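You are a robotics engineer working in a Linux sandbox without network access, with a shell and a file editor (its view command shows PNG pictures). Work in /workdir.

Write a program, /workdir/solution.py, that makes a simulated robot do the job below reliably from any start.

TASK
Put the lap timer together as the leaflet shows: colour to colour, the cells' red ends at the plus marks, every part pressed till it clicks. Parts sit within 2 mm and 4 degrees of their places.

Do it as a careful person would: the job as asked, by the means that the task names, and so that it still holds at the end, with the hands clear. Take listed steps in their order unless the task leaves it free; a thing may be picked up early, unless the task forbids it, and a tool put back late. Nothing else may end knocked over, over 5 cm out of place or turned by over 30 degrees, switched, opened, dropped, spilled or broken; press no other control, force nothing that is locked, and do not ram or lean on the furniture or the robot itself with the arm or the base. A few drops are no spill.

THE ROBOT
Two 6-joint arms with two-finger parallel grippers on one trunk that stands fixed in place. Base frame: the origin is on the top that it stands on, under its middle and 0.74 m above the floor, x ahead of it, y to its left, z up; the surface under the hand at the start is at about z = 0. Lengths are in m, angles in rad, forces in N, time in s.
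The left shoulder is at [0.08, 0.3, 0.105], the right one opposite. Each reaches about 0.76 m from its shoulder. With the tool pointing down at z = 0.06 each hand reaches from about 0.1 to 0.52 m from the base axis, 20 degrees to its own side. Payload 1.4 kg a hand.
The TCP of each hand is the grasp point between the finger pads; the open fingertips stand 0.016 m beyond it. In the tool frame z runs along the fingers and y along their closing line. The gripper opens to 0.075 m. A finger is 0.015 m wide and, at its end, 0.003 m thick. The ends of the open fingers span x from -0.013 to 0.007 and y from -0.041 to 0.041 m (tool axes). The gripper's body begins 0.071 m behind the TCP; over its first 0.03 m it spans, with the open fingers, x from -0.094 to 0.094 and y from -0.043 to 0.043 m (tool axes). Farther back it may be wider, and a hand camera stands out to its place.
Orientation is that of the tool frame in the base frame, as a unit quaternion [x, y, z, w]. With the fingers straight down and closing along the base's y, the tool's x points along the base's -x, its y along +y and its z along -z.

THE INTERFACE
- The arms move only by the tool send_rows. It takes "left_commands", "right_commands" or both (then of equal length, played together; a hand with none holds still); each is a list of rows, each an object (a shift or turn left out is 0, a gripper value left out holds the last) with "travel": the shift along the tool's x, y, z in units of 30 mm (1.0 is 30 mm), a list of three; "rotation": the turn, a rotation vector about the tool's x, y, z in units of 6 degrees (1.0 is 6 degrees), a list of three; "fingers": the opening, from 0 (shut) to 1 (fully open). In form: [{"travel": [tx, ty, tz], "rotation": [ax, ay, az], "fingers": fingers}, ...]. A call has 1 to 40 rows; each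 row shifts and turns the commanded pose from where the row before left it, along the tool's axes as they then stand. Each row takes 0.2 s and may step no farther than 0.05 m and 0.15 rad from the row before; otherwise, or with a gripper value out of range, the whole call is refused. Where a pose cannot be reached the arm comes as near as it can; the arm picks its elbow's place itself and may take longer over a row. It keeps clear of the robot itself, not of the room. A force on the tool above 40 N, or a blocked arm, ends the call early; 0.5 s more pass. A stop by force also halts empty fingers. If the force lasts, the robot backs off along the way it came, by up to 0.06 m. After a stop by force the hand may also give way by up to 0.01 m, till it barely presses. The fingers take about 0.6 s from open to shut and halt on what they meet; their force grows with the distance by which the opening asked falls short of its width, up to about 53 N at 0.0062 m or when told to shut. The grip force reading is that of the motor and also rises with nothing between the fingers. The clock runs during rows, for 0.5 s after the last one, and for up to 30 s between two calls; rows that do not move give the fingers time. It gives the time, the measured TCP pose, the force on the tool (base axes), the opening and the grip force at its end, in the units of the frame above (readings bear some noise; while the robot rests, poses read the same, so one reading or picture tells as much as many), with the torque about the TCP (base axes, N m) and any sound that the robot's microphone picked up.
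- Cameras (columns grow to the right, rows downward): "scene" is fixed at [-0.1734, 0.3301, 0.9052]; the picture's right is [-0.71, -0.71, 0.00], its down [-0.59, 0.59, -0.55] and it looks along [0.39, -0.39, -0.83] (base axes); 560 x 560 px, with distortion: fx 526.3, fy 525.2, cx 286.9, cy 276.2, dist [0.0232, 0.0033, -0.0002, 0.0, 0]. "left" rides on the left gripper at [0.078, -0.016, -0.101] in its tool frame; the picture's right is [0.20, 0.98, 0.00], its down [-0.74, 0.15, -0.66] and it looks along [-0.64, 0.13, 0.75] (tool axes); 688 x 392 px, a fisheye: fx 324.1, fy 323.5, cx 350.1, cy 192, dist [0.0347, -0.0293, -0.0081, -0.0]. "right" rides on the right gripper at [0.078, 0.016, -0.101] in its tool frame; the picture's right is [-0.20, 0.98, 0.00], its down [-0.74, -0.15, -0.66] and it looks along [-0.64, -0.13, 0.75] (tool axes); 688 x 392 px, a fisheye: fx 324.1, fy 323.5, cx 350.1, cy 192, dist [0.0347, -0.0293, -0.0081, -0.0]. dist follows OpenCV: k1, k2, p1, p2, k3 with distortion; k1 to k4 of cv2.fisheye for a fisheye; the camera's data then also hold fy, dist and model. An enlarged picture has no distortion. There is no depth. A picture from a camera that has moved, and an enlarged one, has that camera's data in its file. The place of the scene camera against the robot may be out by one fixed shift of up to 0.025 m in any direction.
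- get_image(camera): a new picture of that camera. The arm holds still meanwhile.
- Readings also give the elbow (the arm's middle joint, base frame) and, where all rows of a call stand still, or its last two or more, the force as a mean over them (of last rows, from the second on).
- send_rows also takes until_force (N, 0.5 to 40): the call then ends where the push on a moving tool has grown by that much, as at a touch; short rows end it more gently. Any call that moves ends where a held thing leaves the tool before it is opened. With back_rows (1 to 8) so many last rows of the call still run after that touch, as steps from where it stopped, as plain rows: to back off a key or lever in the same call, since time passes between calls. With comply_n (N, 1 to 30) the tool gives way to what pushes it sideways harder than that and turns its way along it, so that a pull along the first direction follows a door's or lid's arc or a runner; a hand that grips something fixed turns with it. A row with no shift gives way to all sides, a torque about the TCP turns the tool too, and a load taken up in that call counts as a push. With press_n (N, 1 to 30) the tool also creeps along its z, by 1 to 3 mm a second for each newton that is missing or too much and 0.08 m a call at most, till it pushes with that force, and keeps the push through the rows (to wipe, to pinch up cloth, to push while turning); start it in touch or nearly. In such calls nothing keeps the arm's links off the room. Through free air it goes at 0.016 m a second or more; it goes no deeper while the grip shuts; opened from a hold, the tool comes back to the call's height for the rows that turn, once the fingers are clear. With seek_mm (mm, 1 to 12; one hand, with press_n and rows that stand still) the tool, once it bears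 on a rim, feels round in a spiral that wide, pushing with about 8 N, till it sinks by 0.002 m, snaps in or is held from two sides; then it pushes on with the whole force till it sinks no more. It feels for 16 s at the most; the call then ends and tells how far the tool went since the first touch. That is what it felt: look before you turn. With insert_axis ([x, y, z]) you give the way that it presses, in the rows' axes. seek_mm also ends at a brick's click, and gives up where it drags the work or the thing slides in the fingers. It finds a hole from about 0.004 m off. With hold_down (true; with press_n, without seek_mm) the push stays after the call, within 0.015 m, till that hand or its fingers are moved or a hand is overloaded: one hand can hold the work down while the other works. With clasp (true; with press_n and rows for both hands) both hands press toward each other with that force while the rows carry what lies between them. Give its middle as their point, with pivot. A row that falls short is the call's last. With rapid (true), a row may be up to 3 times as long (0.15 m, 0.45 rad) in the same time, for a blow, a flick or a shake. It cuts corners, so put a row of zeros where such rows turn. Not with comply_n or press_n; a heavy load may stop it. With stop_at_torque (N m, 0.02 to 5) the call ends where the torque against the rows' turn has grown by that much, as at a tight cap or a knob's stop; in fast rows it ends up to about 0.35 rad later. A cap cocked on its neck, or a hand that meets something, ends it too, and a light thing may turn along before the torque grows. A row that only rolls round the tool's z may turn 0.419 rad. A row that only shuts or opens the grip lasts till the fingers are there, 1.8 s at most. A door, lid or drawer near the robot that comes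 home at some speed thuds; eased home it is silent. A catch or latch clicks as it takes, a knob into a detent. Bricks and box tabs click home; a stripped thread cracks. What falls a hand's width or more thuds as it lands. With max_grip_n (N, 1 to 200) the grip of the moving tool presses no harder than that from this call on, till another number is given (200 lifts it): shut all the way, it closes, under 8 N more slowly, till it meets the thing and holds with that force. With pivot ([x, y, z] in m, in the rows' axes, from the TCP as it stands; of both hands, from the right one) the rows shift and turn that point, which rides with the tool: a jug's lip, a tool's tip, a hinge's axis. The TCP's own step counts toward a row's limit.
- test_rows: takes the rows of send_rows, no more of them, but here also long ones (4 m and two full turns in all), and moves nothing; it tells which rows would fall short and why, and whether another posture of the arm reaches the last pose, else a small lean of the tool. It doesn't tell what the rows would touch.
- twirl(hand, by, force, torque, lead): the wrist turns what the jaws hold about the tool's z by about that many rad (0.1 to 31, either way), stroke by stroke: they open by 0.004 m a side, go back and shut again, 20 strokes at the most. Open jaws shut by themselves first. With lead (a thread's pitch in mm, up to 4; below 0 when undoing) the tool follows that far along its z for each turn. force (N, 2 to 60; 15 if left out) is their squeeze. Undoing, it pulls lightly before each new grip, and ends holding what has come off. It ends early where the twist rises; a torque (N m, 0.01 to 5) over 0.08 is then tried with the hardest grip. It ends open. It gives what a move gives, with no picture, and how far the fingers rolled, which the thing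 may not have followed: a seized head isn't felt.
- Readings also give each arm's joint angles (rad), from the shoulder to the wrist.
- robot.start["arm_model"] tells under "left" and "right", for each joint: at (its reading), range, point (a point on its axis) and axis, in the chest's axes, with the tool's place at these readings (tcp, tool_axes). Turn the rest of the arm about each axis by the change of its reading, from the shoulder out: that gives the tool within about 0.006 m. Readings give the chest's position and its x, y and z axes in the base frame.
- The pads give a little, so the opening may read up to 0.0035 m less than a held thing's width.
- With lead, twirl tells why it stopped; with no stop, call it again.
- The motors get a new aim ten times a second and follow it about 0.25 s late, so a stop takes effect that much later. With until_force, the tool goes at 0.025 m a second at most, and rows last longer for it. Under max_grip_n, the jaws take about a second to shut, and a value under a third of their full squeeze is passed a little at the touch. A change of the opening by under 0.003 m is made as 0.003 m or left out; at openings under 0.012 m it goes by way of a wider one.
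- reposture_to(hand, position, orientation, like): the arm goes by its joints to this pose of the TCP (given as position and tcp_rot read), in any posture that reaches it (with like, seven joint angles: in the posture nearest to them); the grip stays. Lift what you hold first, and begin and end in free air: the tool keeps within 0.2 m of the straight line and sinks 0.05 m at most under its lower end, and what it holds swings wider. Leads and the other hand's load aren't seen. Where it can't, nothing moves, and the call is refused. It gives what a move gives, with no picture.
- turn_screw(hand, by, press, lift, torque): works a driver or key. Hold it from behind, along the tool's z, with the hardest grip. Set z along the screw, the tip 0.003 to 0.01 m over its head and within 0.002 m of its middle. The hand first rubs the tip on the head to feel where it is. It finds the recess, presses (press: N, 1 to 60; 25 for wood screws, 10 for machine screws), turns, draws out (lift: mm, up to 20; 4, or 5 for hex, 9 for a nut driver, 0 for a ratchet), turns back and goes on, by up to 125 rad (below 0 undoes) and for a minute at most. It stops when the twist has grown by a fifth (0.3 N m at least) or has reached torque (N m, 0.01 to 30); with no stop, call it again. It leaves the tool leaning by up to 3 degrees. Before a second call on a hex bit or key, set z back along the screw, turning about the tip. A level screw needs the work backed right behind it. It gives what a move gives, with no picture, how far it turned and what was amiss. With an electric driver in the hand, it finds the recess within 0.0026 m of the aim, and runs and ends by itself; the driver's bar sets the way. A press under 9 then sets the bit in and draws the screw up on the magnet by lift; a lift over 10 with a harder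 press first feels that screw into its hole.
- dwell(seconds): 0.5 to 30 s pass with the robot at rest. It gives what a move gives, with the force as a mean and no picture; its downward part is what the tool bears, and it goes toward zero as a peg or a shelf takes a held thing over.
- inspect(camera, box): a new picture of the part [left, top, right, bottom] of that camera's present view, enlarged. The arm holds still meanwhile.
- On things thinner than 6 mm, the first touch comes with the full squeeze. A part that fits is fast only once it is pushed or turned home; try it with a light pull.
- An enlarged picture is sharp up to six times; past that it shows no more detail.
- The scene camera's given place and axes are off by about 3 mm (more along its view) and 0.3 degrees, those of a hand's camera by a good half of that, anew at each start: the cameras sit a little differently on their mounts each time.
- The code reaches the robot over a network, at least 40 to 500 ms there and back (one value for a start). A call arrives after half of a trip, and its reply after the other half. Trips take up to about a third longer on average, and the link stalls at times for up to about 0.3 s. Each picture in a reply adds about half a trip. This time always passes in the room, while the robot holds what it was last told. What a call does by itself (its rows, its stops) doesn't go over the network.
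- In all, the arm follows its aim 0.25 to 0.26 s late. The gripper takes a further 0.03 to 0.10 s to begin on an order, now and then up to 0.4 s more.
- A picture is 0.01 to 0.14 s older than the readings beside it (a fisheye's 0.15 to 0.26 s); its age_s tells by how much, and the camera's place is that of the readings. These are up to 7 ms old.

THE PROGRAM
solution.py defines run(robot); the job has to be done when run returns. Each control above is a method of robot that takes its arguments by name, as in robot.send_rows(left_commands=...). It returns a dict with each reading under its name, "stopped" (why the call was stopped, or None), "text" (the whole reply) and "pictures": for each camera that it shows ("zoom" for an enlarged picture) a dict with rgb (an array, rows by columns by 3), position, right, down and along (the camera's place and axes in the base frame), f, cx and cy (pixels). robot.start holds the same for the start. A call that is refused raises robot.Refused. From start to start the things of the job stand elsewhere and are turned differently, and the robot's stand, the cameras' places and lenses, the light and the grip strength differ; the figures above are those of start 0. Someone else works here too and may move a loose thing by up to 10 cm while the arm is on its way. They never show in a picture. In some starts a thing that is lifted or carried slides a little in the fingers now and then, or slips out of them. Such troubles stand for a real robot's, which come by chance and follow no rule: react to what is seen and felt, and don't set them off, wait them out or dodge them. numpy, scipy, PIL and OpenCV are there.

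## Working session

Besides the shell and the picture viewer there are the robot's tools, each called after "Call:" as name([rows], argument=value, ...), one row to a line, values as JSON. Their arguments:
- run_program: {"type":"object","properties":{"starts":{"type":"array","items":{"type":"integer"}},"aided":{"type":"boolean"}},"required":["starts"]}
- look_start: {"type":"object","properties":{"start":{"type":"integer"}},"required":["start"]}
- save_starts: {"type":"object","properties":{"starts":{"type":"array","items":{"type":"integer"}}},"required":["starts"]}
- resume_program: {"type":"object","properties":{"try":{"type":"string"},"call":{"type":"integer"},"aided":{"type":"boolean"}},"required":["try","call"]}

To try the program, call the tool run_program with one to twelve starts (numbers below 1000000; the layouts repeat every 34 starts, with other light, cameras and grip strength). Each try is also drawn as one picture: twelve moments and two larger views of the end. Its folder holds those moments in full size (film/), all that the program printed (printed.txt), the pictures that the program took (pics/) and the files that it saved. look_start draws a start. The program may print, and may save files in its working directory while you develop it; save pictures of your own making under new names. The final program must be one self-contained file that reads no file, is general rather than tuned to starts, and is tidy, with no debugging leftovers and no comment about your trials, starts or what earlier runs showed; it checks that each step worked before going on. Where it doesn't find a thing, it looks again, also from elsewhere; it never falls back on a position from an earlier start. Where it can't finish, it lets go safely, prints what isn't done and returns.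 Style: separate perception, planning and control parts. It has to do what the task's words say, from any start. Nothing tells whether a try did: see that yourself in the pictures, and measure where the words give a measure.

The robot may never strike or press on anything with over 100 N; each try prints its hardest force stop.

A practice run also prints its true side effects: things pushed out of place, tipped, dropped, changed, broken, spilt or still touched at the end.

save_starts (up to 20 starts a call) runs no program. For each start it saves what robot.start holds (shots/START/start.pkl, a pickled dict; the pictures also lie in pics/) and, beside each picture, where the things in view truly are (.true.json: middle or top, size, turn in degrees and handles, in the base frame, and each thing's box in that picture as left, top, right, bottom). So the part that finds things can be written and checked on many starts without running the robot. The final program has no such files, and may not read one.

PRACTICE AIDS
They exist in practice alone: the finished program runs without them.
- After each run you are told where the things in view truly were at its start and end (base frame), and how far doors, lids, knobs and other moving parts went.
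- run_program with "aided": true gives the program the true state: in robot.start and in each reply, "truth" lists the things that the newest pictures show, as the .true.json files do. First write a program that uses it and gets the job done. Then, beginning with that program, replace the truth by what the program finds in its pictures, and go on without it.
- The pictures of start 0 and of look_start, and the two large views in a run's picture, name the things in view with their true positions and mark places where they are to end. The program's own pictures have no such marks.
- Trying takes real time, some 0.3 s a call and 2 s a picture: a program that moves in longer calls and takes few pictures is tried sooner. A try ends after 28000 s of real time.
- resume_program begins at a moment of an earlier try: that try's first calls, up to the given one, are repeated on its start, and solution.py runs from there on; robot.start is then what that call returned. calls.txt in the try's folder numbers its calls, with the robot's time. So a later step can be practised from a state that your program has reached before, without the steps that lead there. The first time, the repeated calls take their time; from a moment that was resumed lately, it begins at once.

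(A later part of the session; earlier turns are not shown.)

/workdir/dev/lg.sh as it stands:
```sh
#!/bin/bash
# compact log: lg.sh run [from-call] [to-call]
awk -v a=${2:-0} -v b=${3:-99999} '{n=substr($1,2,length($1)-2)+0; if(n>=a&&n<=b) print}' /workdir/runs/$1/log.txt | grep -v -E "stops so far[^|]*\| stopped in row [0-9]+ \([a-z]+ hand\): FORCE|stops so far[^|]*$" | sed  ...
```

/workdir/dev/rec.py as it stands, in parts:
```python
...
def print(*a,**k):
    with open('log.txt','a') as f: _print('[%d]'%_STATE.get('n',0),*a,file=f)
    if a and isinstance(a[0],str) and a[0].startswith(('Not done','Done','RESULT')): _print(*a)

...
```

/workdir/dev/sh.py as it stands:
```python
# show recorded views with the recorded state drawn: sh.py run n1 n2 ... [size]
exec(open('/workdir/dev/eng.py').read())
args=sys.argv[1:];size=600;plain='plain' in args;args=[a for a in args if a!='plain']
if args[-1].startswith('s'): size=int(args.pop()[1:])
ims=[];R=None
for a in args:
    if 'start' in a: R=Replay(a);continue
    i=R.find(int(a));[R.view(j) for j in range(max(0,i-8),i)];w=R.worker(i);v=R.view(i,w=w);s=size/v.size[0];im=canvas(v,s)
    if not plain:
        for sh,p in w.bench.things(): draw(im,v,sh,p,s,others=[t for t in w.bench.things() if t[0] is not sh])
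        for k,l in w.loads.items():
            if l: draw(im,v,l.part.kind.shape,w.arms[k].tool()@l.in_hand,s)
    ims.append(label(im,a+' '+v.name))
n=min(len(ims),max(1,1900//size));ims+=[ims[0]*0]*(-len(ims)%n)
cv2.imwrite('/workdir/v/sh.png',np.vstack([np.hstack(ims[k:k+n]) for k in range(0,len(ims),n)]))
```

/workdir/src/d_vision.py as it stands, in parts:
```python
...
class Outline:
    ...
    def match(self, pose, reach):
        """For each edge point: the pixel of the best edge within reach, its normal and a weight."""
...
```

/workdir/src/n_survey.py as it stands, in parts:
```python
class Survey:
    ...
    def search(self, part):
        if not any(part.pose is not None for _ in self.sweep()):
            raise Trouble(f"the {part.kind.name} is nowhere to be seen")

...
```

View /workdir/v/sh.png

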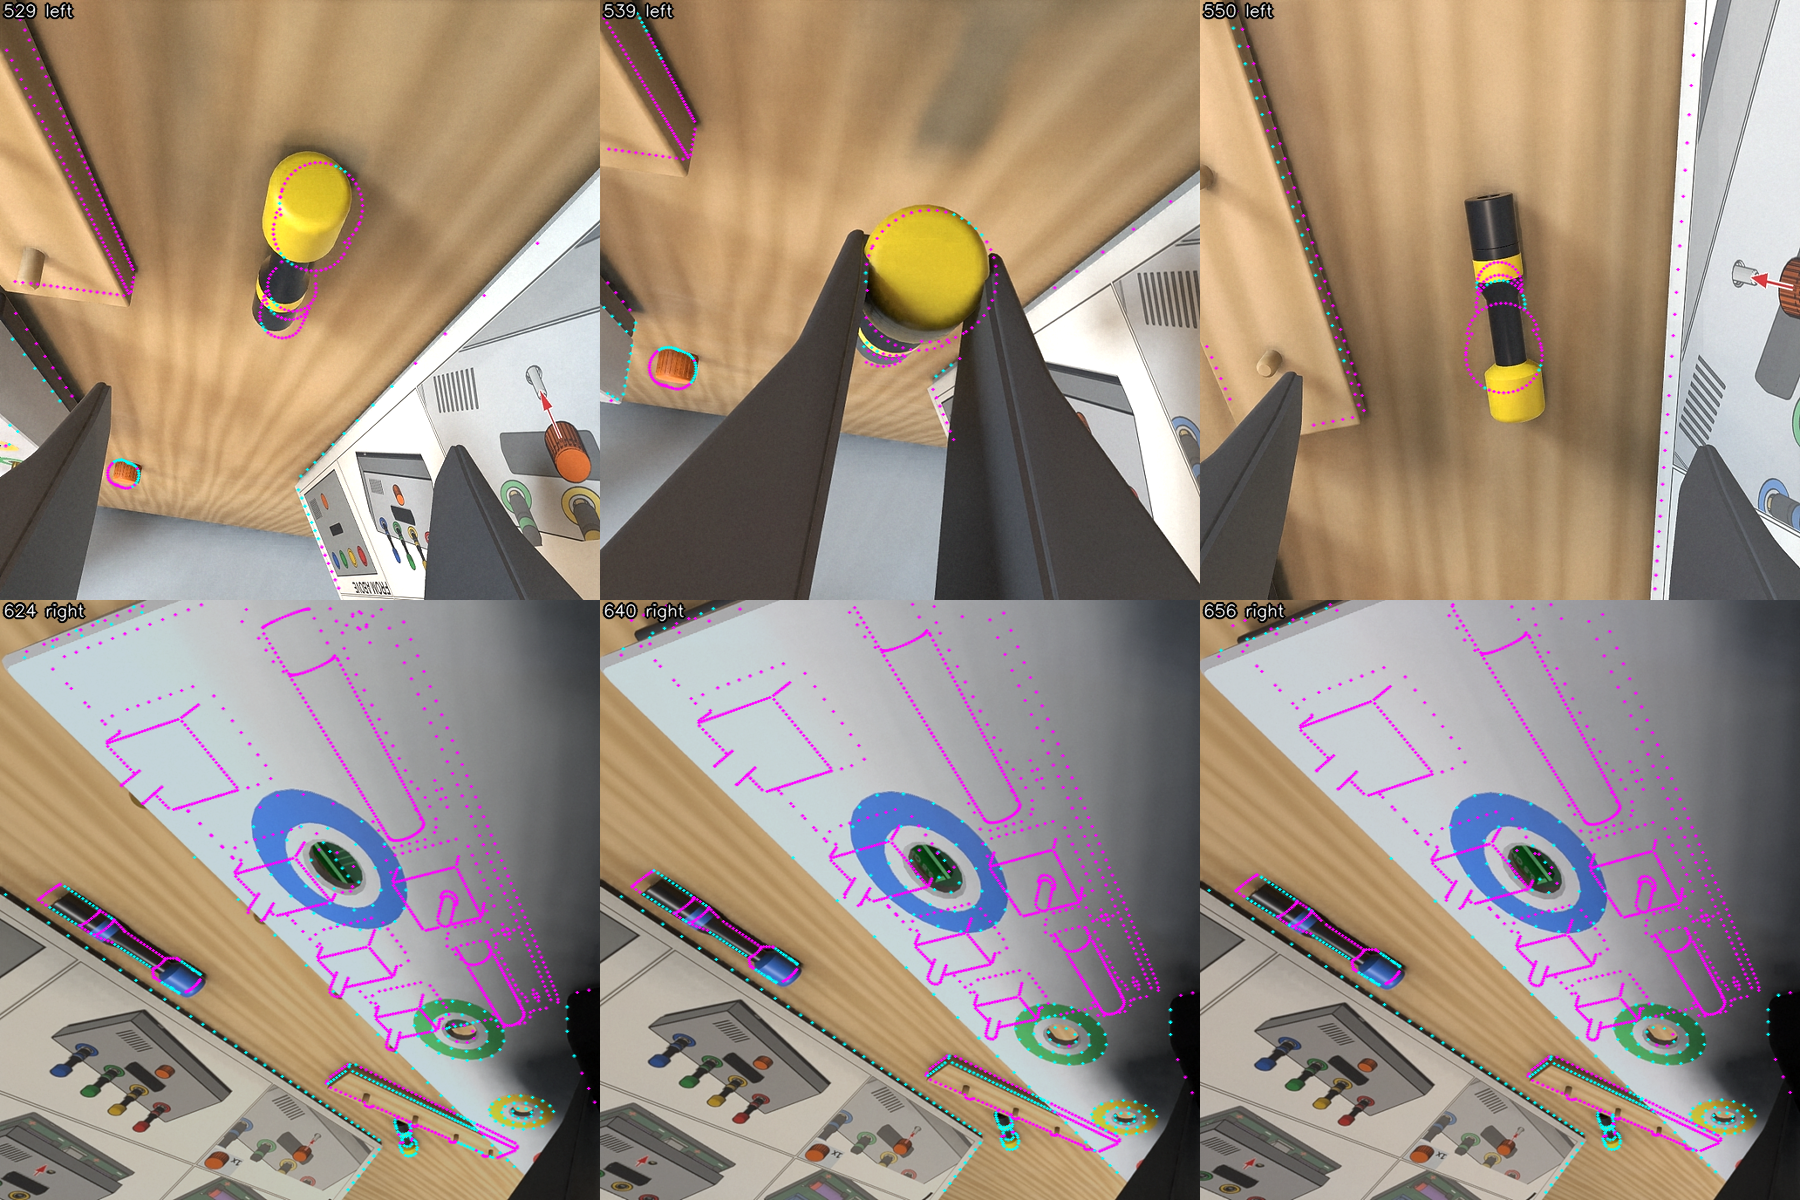

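```bash
cd /workdir; W=170 dev/lg.sh 023_start13 262 400 | grep -v "send_rows\|test_rows\|== "; python - <<'EOF'
import re,glob
import numpy as np
for f in sorted(glob.glob('/workdir/runs/02[23]_*/log.txt')):
    part=''
    for l in open(f):
        m=re.search(r'== (.*) (loose|held|placed)',l)
        if m: part=m.group(1)
        m=re.match(r'\[(\d+)\]\s+in hand (-?\d+) (-?\d+) q(\S+) f(\S+) \[(.*)\]',l)
        if m:
            d=np.array(m.group(6).split(),float)
            if np.abs(d[:3]).max()>3.5 or np.abs(d[3:]).max()>4 or float(m.group(4))<.55: print(f.split('/')[3],part,re.sub(r'\s+',' ',l))
EOF
```

```text
[265] above [0.5 -0.5 9. -0.1 0. -0.2]
[266] touch [0.2 -0.2 1. 0. 0. -0.2] False
[267] press 10 [-0.7 -0.6 -0.4 -0.1 0.1 -0.4] True
[273] examine yellow receiver [623, 623, -24, 69, 83, -49, 636] q1.00 f0.59 None
[274] found [('yellow receiver', [270.0, 473.0, 12.0])] lost []
[274] Trouble: the yellow receiver is not where it was seen
[277] examine yellow receiver [596, 606, -17, 61, 59, 666, -33] q0.99 f0.62 None
[278] Trouble: the yellow receiver is not where it was seen
[287] found [('yellow receiver', [269.0, 473.0, 11.0])] lost []
[290] examine yellow receiver [1128, 1119, 1130, 878, 1131, 878, 793] q0.92 f1.00 [3.8 2.7 -2.6 -0.7 1.2 -2.5]
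[290] take yellow receiver left cost 7.9 tool [0.263 0.475 0.021] [0.016 0. -1.] w 0.034 0.048
[298] sank False [0.2 0. -0.1 0.1 0.1 -0.2] width 0.033
[300] in hand 1093 1093 q0.88 f0.98 [-0.4 0.7 0.5 -0.2 -1.7 -0.]
[303] set down left cost 7.2 tool [0.307 0.477 0.02] [0.029 0.002 -1.] up [1. 0. 0.]
[310] examine yellow receiver [922, 922, 922, -60, 109, 38, -16] q0.94 f0.98 [2.7 -0.9 -1. 0.4 0.3 0.3]
[310] take yellow receiver left cost 4.2 tool [0.306 0.477 0.02] [-0.637 0.003 -0.771] w 0.034 0.048
[318] sank False [-0.4 0.4 -0.4 -0.2 0.2 0.] width 0.033
[320] in hand 475 445 q0.68 f0.89 [-1.7 0.6 0.9 0.3 -0.8 0.3]
[323] set down left cost 3.8 tool [0.3 0.397 0.023] [0.5 0. -0.866] up [0. 0. 1.]
[330] examine yellow receiver [-95, 617, 436, 413, 358, 501, 347] q0.96 f0.74 [1.4 6. -1.6 0.1 -0.2 -0.7]
[330] take yellow receiver left cost 0.4 tool [0.301 0.391 0.026] [0.344 0.004 -0.939] w 0.034 0.048
[338] sank False [0.6 -0.7 1. -0.3 -0. 0.] width 0.033
[340] in hand 650 625 q0.87 f0.91 [-1.4 0.7 1.7 -0.3 1.1 0.5]
[344] seat yellow receiver left cost 0.1 tool [0.337 0.159 0.044] [0.324 -0. -0.946] w 0.034 0.048
[345] in hand 223 223 q0.71 f0.43 [-0.5 -0.4 -1.1 -0.3 -0.4 0.]
[345] Trouble: the yellow receiver can't be made out in the fingers
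[350] set down left cost 2.5 tool [0.299 0.385 0.028] [0.324 -0. -0.946] up [0. 0. 1.]
[357] examine yellow receiver [802, 802, 655, 650, 802, 679, 525] q0.97 f0.95 [-2.4 0.4 -1.7 0.3 -0. 0.3]
[357] take yellow receiver left cost 0.6 tool [0.298 0.393 0.027] [0.169 -0. -0.986] w 0.034 0.048
[365] sank False [0.3 -0.1 1.4 0.1 -0. 0.2] width 0.033
[367] in hand 750 750 q0.85 f0.97 [-0.2 -0.3 0.5 -0. -0.4 0.2]
[371] seat yellow receiver left cost 0.1 tool [0.336 0.151 0.044] [0.183 -0. -0.983] w 0.034 0.048
[372] in hand 716 716 q0.83 f0.96 [0.9 0.6 -0. 0.8 1.6 0.3]
[373] timer 0.66 729 [-0.9 0.6 0.8 0.1 0.4 -0.] [0.07 0.07 0.18 0.17 0.17 0.05]
[373] off by [-1.3 -0.1 -0.9 1.3 0.8 0.1]
[377] above [-0.1 -0. 8.6 -0.2 -0.1 0.]
[378] touch [0.2 0.7 0.8 -0.1 -0.4 0.] False
[379] press 10 [0.2 0.4 -0.8 0.1 -0.4 -0.2] True
[385] examine red receiver [1026, 1026, 1027, 614, 588, 620, 328] q0.98 f0.98 [-0.4 -1.3 -2.2 0.5 -2.1 0.1]
[385] take red receiver left cost 4.1 tool [0.246 0.293 0.019] [0.477 -0.002 -0.879] w 0.034 0.048
[393] sank False [-0.1 -0.3 0.1 -0.3 0.4 0.1] width 0.033
[395] in hand 1022 1022 q0.95 f0.98 [-0.4 0. 0.4 -0. 0.3 -0.1]
[397] Trouble: the left arm was stopped: stopped in row 11 (left hand): the held thing left the tool
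022_start11 yellow receiver [313] in hand 464 352 q0.67 f0.96 [-0.4 -0.6 7.8 -0.2 12.9 -0.2] 
022_start11 cell [510] in hand 368 368 q0.45 f0.74 [ 0.1 -0.3 -0.6 -0. 0.7 0.1] 
022_start11 processor [582] in hand 709 676 q0.67 f0.94 [ 0.4 0.2 0.4 0.3 4.7 -0.2] 
022_start11 processor [602] in hand 711 687 q0.70 f0.92 [ 1.2 -0.4 -0.6 0.2 4.6 -0. ] 
022_start11 processor [622] in hand 723 689 q0.69 f0.93 [-0.1 0. 0.3 0.7 5. 0.1] 
022_start11 processor [642] in hand 678 515 q0.67 f0.92 [ 0. -0.3 -0.3 -0. 4.8 0.1] 
022_start11 processor [662] in hand 686 683 q0.67 f0.92 [ 1.5 -0.5 -0.6 -0.1 5. -0.2] 
022_start11 processor [684] in hand 606 564 q0.59 f0.93 [ 0.8 -1. -1.2 -0.2 4.1 -0.4] 
022_start11 processor [704] in hand 558 514 q0.55 f0.96 [-1.4 -1.3 -0.1 -0.2 -8. 0.9] 
022_start11 lid [793] in hand 15377 15310 q0.94 f0.97 [-1. 0.7 3.9 -0.3 -0.8 -0.2] 
022_start11 red aerial [901] in hand 604 206 q0.80 f0.93 [-1.6 -0.7 -2.7 -0. 4.8 -0.2] 
022_start11 red aerial [1174] in hand 134 134 q0.39 f0.67 [ 0.1 -0.4 -0.3 0.1 -0.6 0.1] 
022_start20 red aerial [594] in hand 266 265 q0.72 f0.92 [ 6.4 -0.4 6.7 -0.1 8.9 -0.1] 
022_start20 yellow aerial [641] in hand 229 229 q0.51 f0.70 [-0.2 -0.5 -0.3 0.2 -0.4 0.3] 
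022_start20 green aerial [689] in hand 63 63 q0.41 f0.53 [-0.1 0.2 0.6 -0.3 0.6 -0.5] 
022_start20 green aerial [709] in hand 160 160 q0.49 f0.64 [ 0.1 0.8 0. -0.6 -0.3 -0.7] 
022_start20 green aerial [729] in hand 241 241 q0.49 f0.72 [ 0.9 -0.6 0.3 0.5 0.2 0.1] 
022_start20 green aerial [733] in hand 73 73 q0.36 f0.61 [ 0.1 0.5 -0.2 -0.2 0.2 -0. ] 
022_start20 green aerial [755] in hand 194 187 q0.55 f0.64 [-3. 0.2 5. -0.2 -0.4 -0. ] 
022_start20 green aerial [759] in hand 71 71 q0.36 f0.60 [ 0.1 0.6 -0.1 0.1 0. -0. ] 
022_start20 green aerial [780] in hand 67 34 q0.48 f0.51 [ 1. -0.3 0.2 0.3 -0.5 0. ] 
022_start20 green aerial [855] in hand 201 201 q0.50 f0.64 [-0.1 -0. -0.2 0.2 -0.1 0. ] 
022_start20 green aerial [859] in hand 52 52 q0.34 f0.60 [ 0.4 0.4 0.2 -0.3 0.1 -0. ] 
022_start20 green aerial [917] in hand 232 232 q0.52 f0.67 [-0.2 -0.4 0. 0.3 -0.5 0. ] 
022_start20 green aerial [921] in hand 74 74 q0.35 f0.62 [ 0.4 0.1 -0.2 0.1 0.5 0. ] 
022_start8 yellow aerial [628] in hand 253 253 q0.43 f0.87 [-1.1 -0.3 -1.1 -0.4 -0.4 -0.5] 
022_start8 yellow aerial [652] in hand 232 232 q0.39 f0.82 [-0. -0.5 -0.1 0.3 -0.1 0. ] 
023_start10 green aerial [534] in hand 278 278 q0.54 f0.85 [0.6 0.1 0.4 0.1 0.2 0.1] 
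023_start10 red aerial [606] in hand 190 190 q0.42 f0.81 [ 0.5 -0.2 0.5 0.3 0.4 0.3] 
023_start10 yellow aerial [712] in hand 192 161 q0.52 f0.88 [ 9.4 -0.9 8.3 -0. 11.1 -0.1] 
023_start10 yellow aerial [737] in hand 239 239 q0.51 f0.71 [-0.3 -0.8 -0.8 0.5 -1. 0.8] 
023_start10 yellow aerial [757] in hand 232 229 q0.58 f0.91 [ 9.4 -0.2 6.9 -0. 10.9 -0. ] 
023_start10 yellow aerial [780] in hand 164 164 q0.46 f0.64 [-0.3 -0.1 -0.4 -0. -0.3 -0. ] 
023_start10 knob [841] in hand 376 334 q0.78 f0.91 [ 1.3 0.4 -3.9 0.4 -3.9 -0. ] 
023_start13 cell [463] in hand 287 228 q0.54 f0.68 [ 0.5 0.4 -2.2 -0.1 -1.1 -0.3] 
023_start16 yellow receiver [172] in hand 506 263 q0.74 f0.98 [ 1.6 0.5 2.4 -0.1 12.1 0.1] 
023_start16 blue aerial [554] in hand 244 182 q0.46 f0.89 [-1.8 -0.3 -3. 0.3 -2.2 0.5] 
023_start6 yellow aerial [539] in hand 235 163 q0.59 f0.91 [10.7 -0.4 14.5 -0. 14.7 -0. ] 
```

```bash
cd /workdir; python dev/sh.py 023_start13 273 330 345 023_start10 712 757 780 s600; W=170 dev/lg.sh 023_start10 700 882 | grep -v "send_rows\|test_rows\|== "
```

```text
[702] examine yellow aerial [695, 696, 696, 696, -44, -8, -297] q0.82 f0.92 [-0.3 -0.8 -0.7 0.2 -1.2 0.3]
[702] take yellow aerial left cost 3.6 tool [0.244 0.037 0.018] [-0.675 -0. -0.738] w 0.018 0.032
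[710] sank False [0.8 0.2 -0.2 -0.3 -0.3 0.3] width 0.0163
[712] in hand 192 161 q0.52 f0.88 [9.4 -0.9 8.3 -0. 11.1 -0.1]
[715] set down left cost 2.8 tool [0.253 -0.032 0.064] [0.553 0.003 -0.833] up [0. 0. 1.]
[724] examine yellow aerial [-524, -466, 979, 276, -155, -89] q0.84 f0.86 [11. 17.8 6.2 72. -48.8 -6.6]
[727] examine yellow aerial [736, 733, -75, -30, -97, 738, 739] q0.79 f0.90 [-0.4 0.5 0.8 -0. 0.3 0.1]
[727] take yellow aerial right cost 3.9 tool [0.224 -0.068 0.02] [-0.45 -0. -0.893] w 0.018 0.032
[735] sank False [0.7 -0.1 0. -0.1 0.1 -0.3] width 0.0163
[737] in hand 239 239 q0.51 f0.71 [-0.3 -0.8 -0.8 0.5 -1. 0.8]
[740] set down right cost 5.8 tool [0.197 -0.033 0.018] [-0.451 0.007 -0.893] up [0.999 0. 0.04]
[747] examine yellow aerial [648, 646, 648, 111, -555, -462, 175] q0.80 f0.89 [-1.1 0.9 0.6 -0.3 0.5 -0.]
[747] take yellow aerial right cost 3.3 tool [0.195 -0.033 0.019] [-0.671 -0. -0.742] w 0.018 0.032
[755] sank False [0.4 0.4 -0.2 -0.1 -0.2 0.2] width 0.0163
[757] in hand 232 229 q0.58 f0.91 [9.4 -0.2 6.9 -0. 10.9 -0.]
[760] set down right cost 2.6 tool [0.243 -0.036 0.063] [0.558 0.004 -0.83] up [0. 0. 1.]
[767] examine yellow aerial [-520, -443, 1116, 1103, -8, -121, -164] q0.87 f0.95 [-15.7 9.3 6.7 45.7 72.8 -3.6]
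[770] examine yellow aerial [636, 642] q0.75 f0.84 [-0.9 -1.2 -0.3 0.7 1.1 0.1]
[770] take yellow aerial right cost 4.3 tool [0.283 -0.066 0.02] [-0.457 0. -0.889] w 0.018 0.032
[778] sank False [-0.3 -0.3 -0.2 0. -0.1 0.] width 0.0163
[780] in hand 164 164 q0.46 f0.64 [-0.3 -0.1 -0.4 -0. -0.3 -0.]
[783] set down right cost 3.5 tool [0.252 -0.046 0.061] [0.869 0.001 -0.495] up [0. 0. 1.]
[790] examine yellow aerial [699, 706, 714, -296, -262, -303, -250] q0.90 f0.95 [6.4 -2.2 0.3 0.3 0.4 -150.]
[790] take yellow aerial right cost 0.2 tool [0.268 -0.051 0.067] [-0.006 0.002 -1.] w 0.018 0.032
[798] sank False [-0.6 0.6 -0. -0.2 -0. 0.2] width 0.0163
[800] in hand 677 677 q0.80 f0.92 [-0.4 -0.8 -0.4 0.5 -0.3 0.]
[803] seat yellow aerial right cost 0.0 tool [0.293 -0.199 0.113] [0.006 0.007 -1.] w 0.018 0.032
[804] in hand 666 666 q0.78 f0.92 [0.7 0.9 -0.3 -0.3 0.1 -0.]
[805] timer 0.92 390 [1.5 0.2 0.5 0.1 0. 0.2] [0.1 0.18 0.22 0.23 0.18 0.07]
[805] off by [-1. 0.2 1.3 -0. -0.5 -0.]
[809] above [-0.4 -0.3 12.5 0.1 0. -0.1]
[810] touch [-0.1 -0.8 0.7 0.2 -0.1 -0.1] False
[811] press 10 [-0.6 -0.2 -0.6 0.3 -0.1 -0.] True
[818] timer 0.86 441 [0.5 0.5 0.4 -0. 0.3 0.5] [0.06 0.14 0.14 0.15 0.16 0.07]
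[822] prod touch [0.5 0.3 -2.3 -0. 0.4 0.1] False
[823] press 10 [-0.4 0. -2.6 -0.1 0.4 0.1] False
[824] press 18 [-0.6 -0.7 -2.5 -0.1 0.3 0.] False
[825] press 28 [-1.1 -1.1 -3.2 -0.2 -0.1 0.] False
[831] examine knob [486, 476, 491, 181, 168, 180, 156] q0.89 f0.96 [-0.1 -0.9 2.9 0.6 0.7 4.2]
[831] take knob right cost 0.2 tool [0.032 -0.485 0.02] [0.025 -0.005 -1.] w 0.022 0.036
[839] sank False [0.7 0.2 -0.4 -0. -0. 0.2] width 0.0209
[841] in hand 376 334 q0.78 f0.91 [1.3 0.4 -3.9 0.4 -3.9 -0.]
[844] seat knob right cost 0.0 tool [0.21 -0.227 0.059] [0.067 0.006 -0.998] w 0.022 0.036
[845] in hand 397 397 q0.74 f0.91 [0.1 0. -0. 0.2 -0.1 0.]
[846] timer 0.94 359 [0.7 0.7 0.1 -0. 0. 0.4] [0.08 0.14 0.17 0.11 0.15 0.07]
[846] off by [-0.3 -0.3 1.6 -0.3 0.3 -0.]
[850] above [-0.2 0.4 13.9 -0.1 0.1 -0.2]
[851] touch [0.5 1. 3.8 -0.2 -0.3 -0.2] True
[858] timer 0.96 442 [0.2 0.6 0.2 0. 0.1 0.4] [0.08 0.13 0.18 0.17 0.14 0.07]
[862] prod touch [0. 0.2 -0.3 0.2 -0.1 -0.] False
[863] press 10 [-0.5 0.1 -0.1 0.1 0.1 -0.] False
[864] press 18 [-0.4 -0. -0.2 -0.1 -0. -0.] False
[865] press 28 [-0.8 -0.8 -1. -0.1 -0.4 -0.] False
[871] timer 0.87 424 [0.9 -0.3 0.5 -0. 0.3 0.2] [0.06 0.14 0.14 0.16 0.16 0.07]
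[875] prod touch [-0.4 -0.4 -2.6 0. -0.5 -0.3] False
[876] press 10 [-0.9 -0.7 -2.7 -0.1 -0.4 -0.3] False
[877] press 18 [-1.6 -1.8 -2.4 -0.1 -0.3 -0.5] False
[878] press 28 [-2. -1.8 -3.1 -0.2 -0.6 -0.5] False
[882] RESULT [] troubles 0 cpu 320
```

View /workdir/v/sh.png

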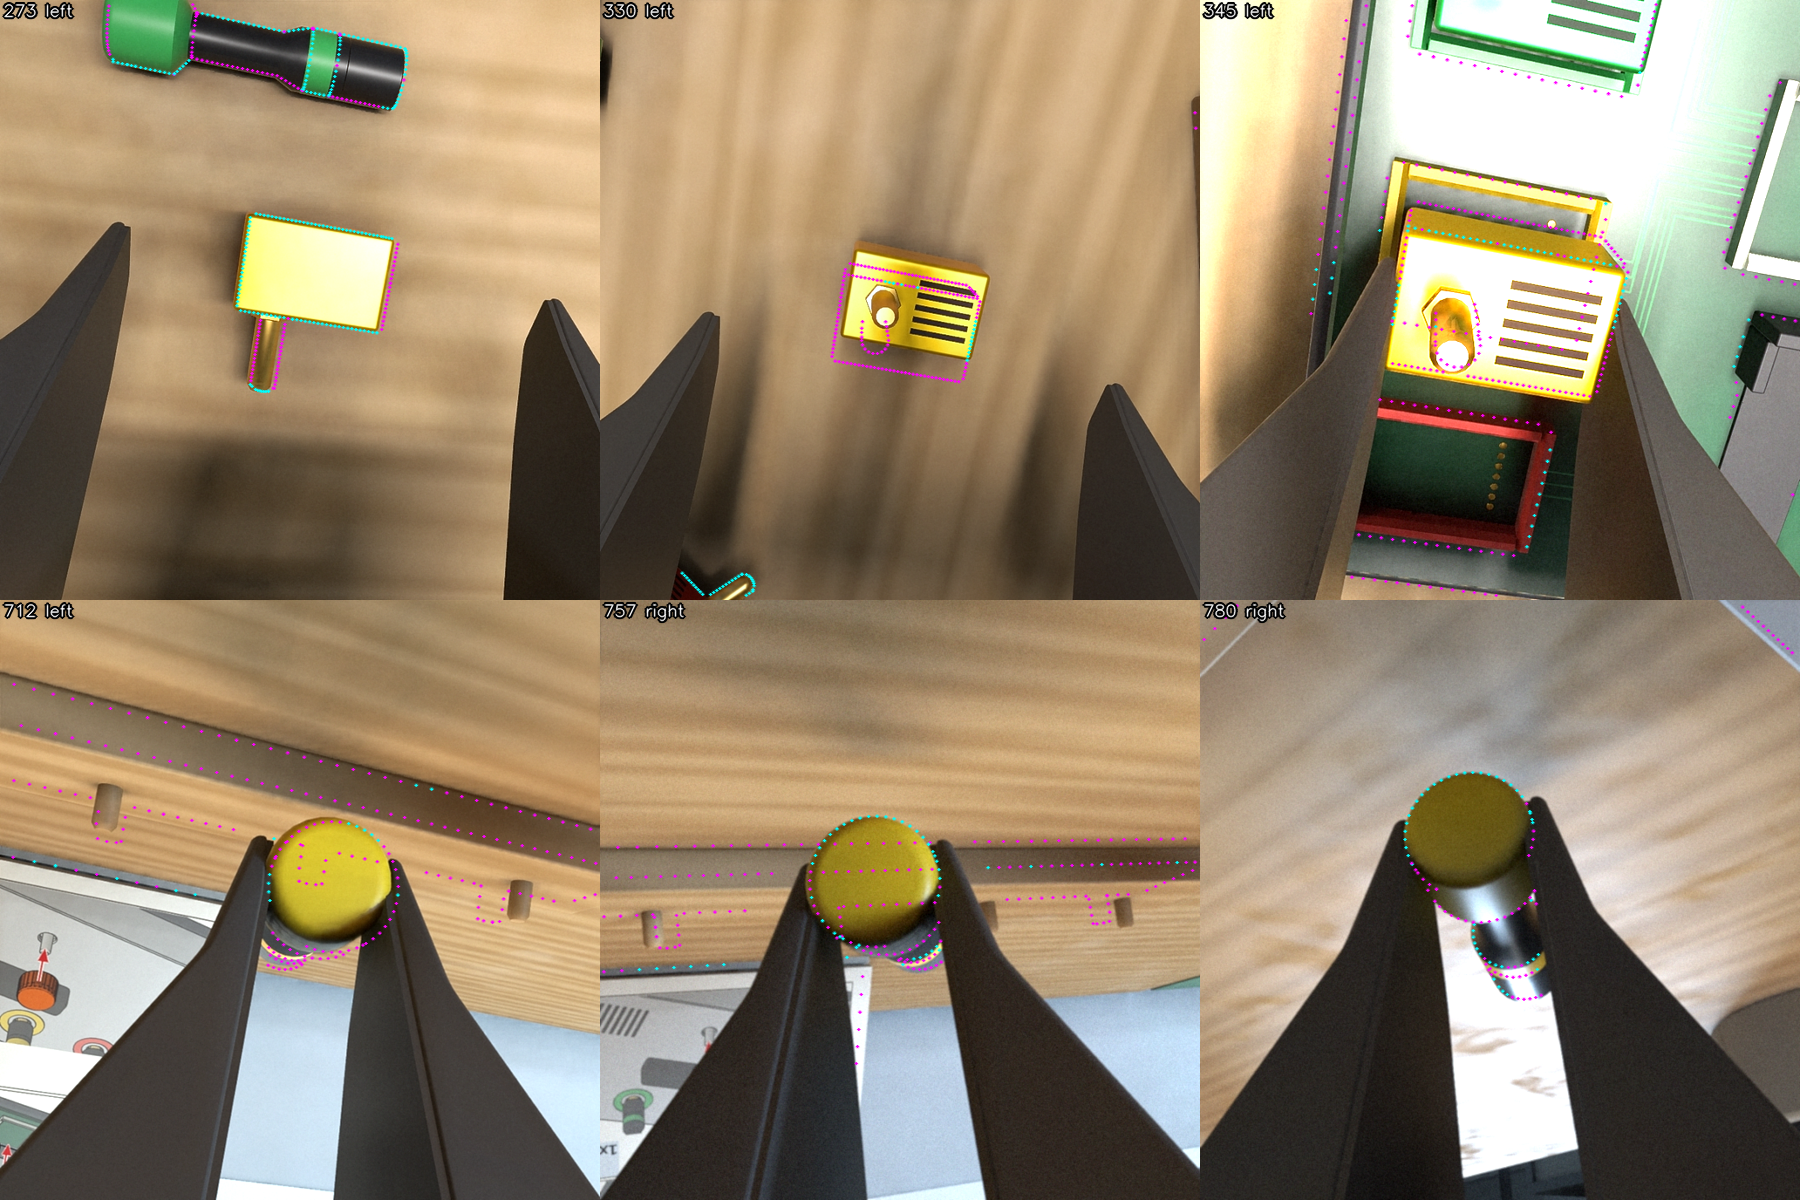

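```bash
cd /workdir; for s in 10 16 6 13; do echo start $s; grep -n "heard" runs/023_start$s/calls.txt | cut -c1-220 | head -40; done 2>/dev/null | head -5; head -c 1500 runs/023_start10/calls.txt; echo; grep -c heard runs/023_start10/log.txt; cat dev/rec.py | head -70
```

```text
start 10
start 16
start 6
start 13
1 0.3 s test_rows
2 3.5 s send_rows
3 3.8 s test_rows
4 6.9 s send_rows
5 7.1 s inspect
6 8.1 s test_rows
7 12.8 s send_rows
8 13.0 s inspect
9 13.9 s test_rows
10 17.3 s send_rows
11 17.5 s inspect
12 19.9 s test_rows
13 28.4 s send_rows
14 28.6 s inspect
15 31.5 s test_rows
16 39.8 s send_rows
17 40.0 s inspect
18 42.4 s test_rows
19 45.3 s send_rows
20 45.5 s inspect
21 48.1 s test_rows
22 54.0 s send_rows
23 54.2 s inspect
24 56.5 s test_rows
25 63.9 s send_rows
26 64.0 s inspect
27 66.4 s test_rows
28 72.2 s send_rows
29 72.5 s test_rows
30 77.2 s send_rows
31 77.4 s inspect
32 80.7 s test_rows
33 89.2 s send_rows
34 89.4 s inspect
35 93.0 s test_rows
36 98.6 s send_rows
37 98.8 s inspect
38 102.7 s test_rows
39 106.7 s send_rows
40 106.9 s inspect
41 110.0 s test_rows
42 115.5 s send_rows
43 115.7 s inspect
44 119.0 s test_rows
45 126.3 s send_rows
46 126.6 s inspect
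47 130.1 s test_rows
48 136.1 s send_rows
49 136.4 s test_rows
50 140.9 s send_rows
51 141.1 s inspect
52 141.7 s test_rows
53 146.2 s send_rows
54 146.6 s test_rows
55 151.3 s send_rows
56 151.5 s inspect
57 153.6 s test_rows
58 155.9 s send_rows
59 156.1 s inspect
60 170.4 s test_rows
61 172.7 s send_rows
62 172.9 s inspect
63 178.6 s test_rows
64 182.8 s send_rows
65 182.9 s inspect
66 187.2 s test_rows
67 189.1 s send_rows
68 189.3 s inspect
69 192.9 s test_rows
70 195.4 s send_rows
71 195.7 s inspect
72 197.3 s test_rows
73 201.8 s send_rows
74 202.0 s inspect
75 203.2 s test_rows
76 210.8 s send_rows

14
# executed in the namespace of the program: records views, prints calls
import pickle as _pk,time as _time,os as _os,json as _json
_LOG=[];_STATE={}
import re as _re,builtins as _b
_print=_b.print
def print(*a,**k):
    with open('log.txt','a') as f: _print('[%d]'%_STATE.get('n',0),*a,file=f)
    if a and isinstance(a[0],str) and a[0].startswith(('Not done','Done','RESULT')): _print(*a)

def _clean(r): return {k:v for k,v in r.items() if k not in('pictures','truth','arm_model','text')}
def _shp(s):
    return s
_call=Link.call
def _rec_call(self,control,**a):
    r=_call(self,control,**a);_STATE['n']=_STATE.get('n',0)+1;_STATE['last']=r
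    extra=[l for l in r['text'].splitlines() if not l.startswith(('time_s','left_','right_','chest','left joints','right joints','truth','every row','head pan','stops so far','{','[',' ')) and control not in('inspect','get_image')]
    extra=[e.replace('the force on the tool changed by as much as was asked','FORCE').split('; the commanded pose now')[0] for e in extra];extra=[e for e in extra if not (e.endswith('FORCE') and len(extra)==1)]
    if extra: print('   %s: %s'%(control,' | '.join(_re.sub(r'(, \d+){3,}','..',e)[:200] for e in extra[:4])))
    return r
Link.call=_rec_call
_view=Worker.view
def _rec_view(self,name,middle,radius):
    v=_view(self,name,middle,radius);r=_STATE['last'];p=r['pictures']['zoom']
    v.n=_STATE['n']
    rec=dict(n=v.n,name=name,p={k:x for k,x in p.items() if k!='rgb'},readings=_clean(self.link.readings),values=self.rig.values.copy(),truth=r.get('truth'),middle=np.array(middle),radius=radius,
      tag=_STATE.get('tag'),base=self.bench.base,table=self.bench.table,fixtures={n:self.bench.fixtures[globals()[n]] for n in('LEAFLET','PEG_BLOCK','CELL_REST') if globals()[n] in self.bench.fixtures},
      parts=[(q.pose,q.state) for q in self.bench.parts],loads={s:l and (self.bench.parts.index(l.part),l.in_hand,l.width) for s,l in self.loads.items()})
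    with open('views.pkl','ab') as f: _pk.dump(rec,f)
    return v
Worker.view=_rec_view
def save_start(robot):
    _pk.dump({k:v for k,v in robot.start.items()},open('start.pkl','wb'))

_NAMED={}
def _named():
    if not _NAMED:
        for n in('BASE','LEAFLET','PEG_BLOCK','CELL_REST'): _NAMED[n]=globals()[n]
        for k in SMALL_KINDS+[LID]: _NAMED[k.name]=k;_NAMED[k.name+' shape']=k.shape
    return _NAMED
def checkpoint(job,robot):
    ids={id(v):k for k,v in _named().items()};ids[id(robot)]='robot'
    class P(_pk.Pickler):
        def persistent_id(s,o): return ids.get(id(o)) or ('class:'+o.__name__ if isinstance(o,type) and globals().get(o.__name__) is o and o.__module__==Bench.__module__ else None)
    _os.makedirs('ck',exist_ok=True)
    with open('ck/%d.pkl'%_STATE['n'],'wb') as f: P(f).dump((job,_pk.load(open('start.pkl','rb'))))
def restore(path,robot):
    class U(_pk.Unpickler):
        def persistent_load(s,k): return robot if k=='robot' else globals()[k[6:]] if k.startswith('class:') else _named()[k]
    job,start=U(open(path,'rb')).load();_pk.dump(start,open('start.pkl','wb'));_STATE['n']=int(_os.path.basename(path)[:-4]);return job
```

```bash
cd /workdir; for r in 023_start10 023_start16 023_start6 022_start8 022_start11 022_start1 022_start20; do echo $r $(grep -h "heard" runs/$r/log.txt | sed -E 's/^(\[[0-9]+\]).*heard:?/\1/' | cut -c1-60| tr '\n' ' '); done; grep -n "heard" runs/023_start10/log.txt | tail -4 | cut -c1-250;  W=200 dev/lg.sh 023_start10 808 816
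```

```text
023_start10 [168] snap | stopped in row 3 (right hand): FORCE [215] snap | stopped in row 3 (right hand): FORCE [262] snap | stopped in row 2 (right hand): FORCE [334] snap | stopped in row 3 (right hand): FORCE [364] snap | stopped in row 3 (right hand): FORCE [395] snap | stopped in row 4 (right hand): FORCE [465] snap | stopped in row 3 (right hand): FORCE [496] snap | stopped in row 2 (right hand): FORCE [567] snap, pop | stopped in row 3 (right hand): FORCE [640] snap, pop | stopped in row 4 (right hand): FORCE [641] snap [694] snap | stopped in row 2 (right hand): FORCE [811] snap | stopped in row 3 (right hand): FORCE [851] snap | stopped in row 4 (right hand): FORCE
023_start16 [155] snap | stopped in row 3 (left hand): FORCE [204] snap | stopped in row 3 (left hand): FORCE [272] snap | stopped in row 2 (left hand): FORCE [340] snap | stopped in row 3 (left hand): FORCE [376] snap | stopped in row 3 (right hand): FORCE [409] snap | stopped in row 4 (left hand): FORCE [502] snap | stopped in row 3 (left hand): FORCE [536] snap | stopped in row 4 (right hand): FORCE [591] snap | stopped in row 4 (left hand): FORCE [664] snap, pop | stopped in row 4 (left hand): FORCE [665] snap [716] snap, pop | stopped in row 3 (left hand): FORCE [784] snap | stopped in row 3 (left hand): FORCE [825] snap | stopped in row 3 (left hand): FORCE
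023_start6 [131] snap | stopped in row 4 (left hand): FORCE [178] snap | stopped in row 3 (left hand): FORCE [226] snap | stopped in row 4 (left hand): FORCE [277] snap | stopped in row 4 (left hand): FORCE [317] snap | stopped in row 4 (left hand): FORCE [349] snap | stopped in row 4 (right hand): FORCE [398] snap | stopped in row 2 (left hand): FORCE [432] snap | stopped in row 4 (right hand): FORCE [503] snap | stopped in row 5 (left hand): FORCE
022_start8 [145] snap | stopped in row 4 (right hand): FORCE [198] snap | stopped in row 3 (right hand): FORCE [246] snap | stopped in row 3 (right hand): FORCE [299] snap | stopped in row 3 (right hand): FORCE [330] snap | stopped in row 4 (right hand): FORCE [361] snap | stopped in row 4 (right hand): FORCE [408] snap | stopped in row 3 (right hand): FORCE [439] snap | stopped in row 3 (right hand): FORCE [542] snap, pop | stopped in row 4 (right hand): FORCE [612] snap | stopped in row 3 (right hand): FORCE [699] snap | stopped in row 3 (right hand): FORCE
022_start11 [178] snap | stopped in row 4 (left hand): FORCE [247] snap | stopped in row 4 (right hand): FORCE [345] snap | stopped in row 3 (right hand): FORCE [397] snap | stopped in row 3 (right hand): FORCE [431] snap | stopped in row 4 (right hand): FORCE [544] snap | stopped in row 3 (right hand): FORCE [750] snap | stopped in row 7 (right hand): FORCE [803] snap | stopped in row 3 (right hand): FORCE [804] pop [814] snap | stopped in row 7 (right hand): FORCE [994] snap | stopped in row 3 (right hand): FORCE [1089] snap, pop | stopped in row 3 (right hand): FORCE [1222] snap, pop | stopped in row 3 (right hand): FORCE
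022_start1 [232] snap | stopped in row 3 (left hand): FORCE [296] snap | stopped in row 3 (left hand): FORCE [365] snap | stopped in row 4 (left hand): FORCE [436] snap | stopped in row 3 (left hand): FORCE [469] snap | stopped in row 3 (right hand): FORCE [548] snap | stopped in row 4 (left hand): FORCE
022_start20 [161] snap | stopped in row 3 (left hand): FORCE [226] snap | stopped in row 8 (left hand): FORCE [295] snap | stopped in row 4 (left hand): FORCE [346] snap | stopped in row 4 (left hand): FORCE [378] snap | stopped in row 6 (left hand): FORCE [434] snap | stopped in row 3 (right hand): FORCE [503] snap | stopped in row 3 (right hand): FORCE [557] snap | stopped in row 3 (right hand): FORCE [625] snap | stopped in row 3 (left hand): FORCE [673] snap, pop | stopped in row 4 (left hand): FORCE [674] snap [836] snap | stopped in row 4 (left hand): FORCE
236:[641]    send_rows: heard: snap
257:[694]    send_rows: heard: snap | stopped in row 2 (right hand): FORCE
301:[811]    send_rows: heard: snap | stopped in row 3 (right hand): FORCE
319:[851]    send_rows: heard: snap | stopped in row 4 (right hand): FORCE
[809] above [-0.4 -0.3 12.5 0.1 0. -0.1]
[810] touch [-0.1 -0.8 0.7 0.2 -0.1 -0.1] False
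[811] send_rows: heard: snap | stopped in row 3 (right hand): FORCE
[811] press 10 [-0.6 -0.2 -0.6 0.3 -0.1 -0.] True
```

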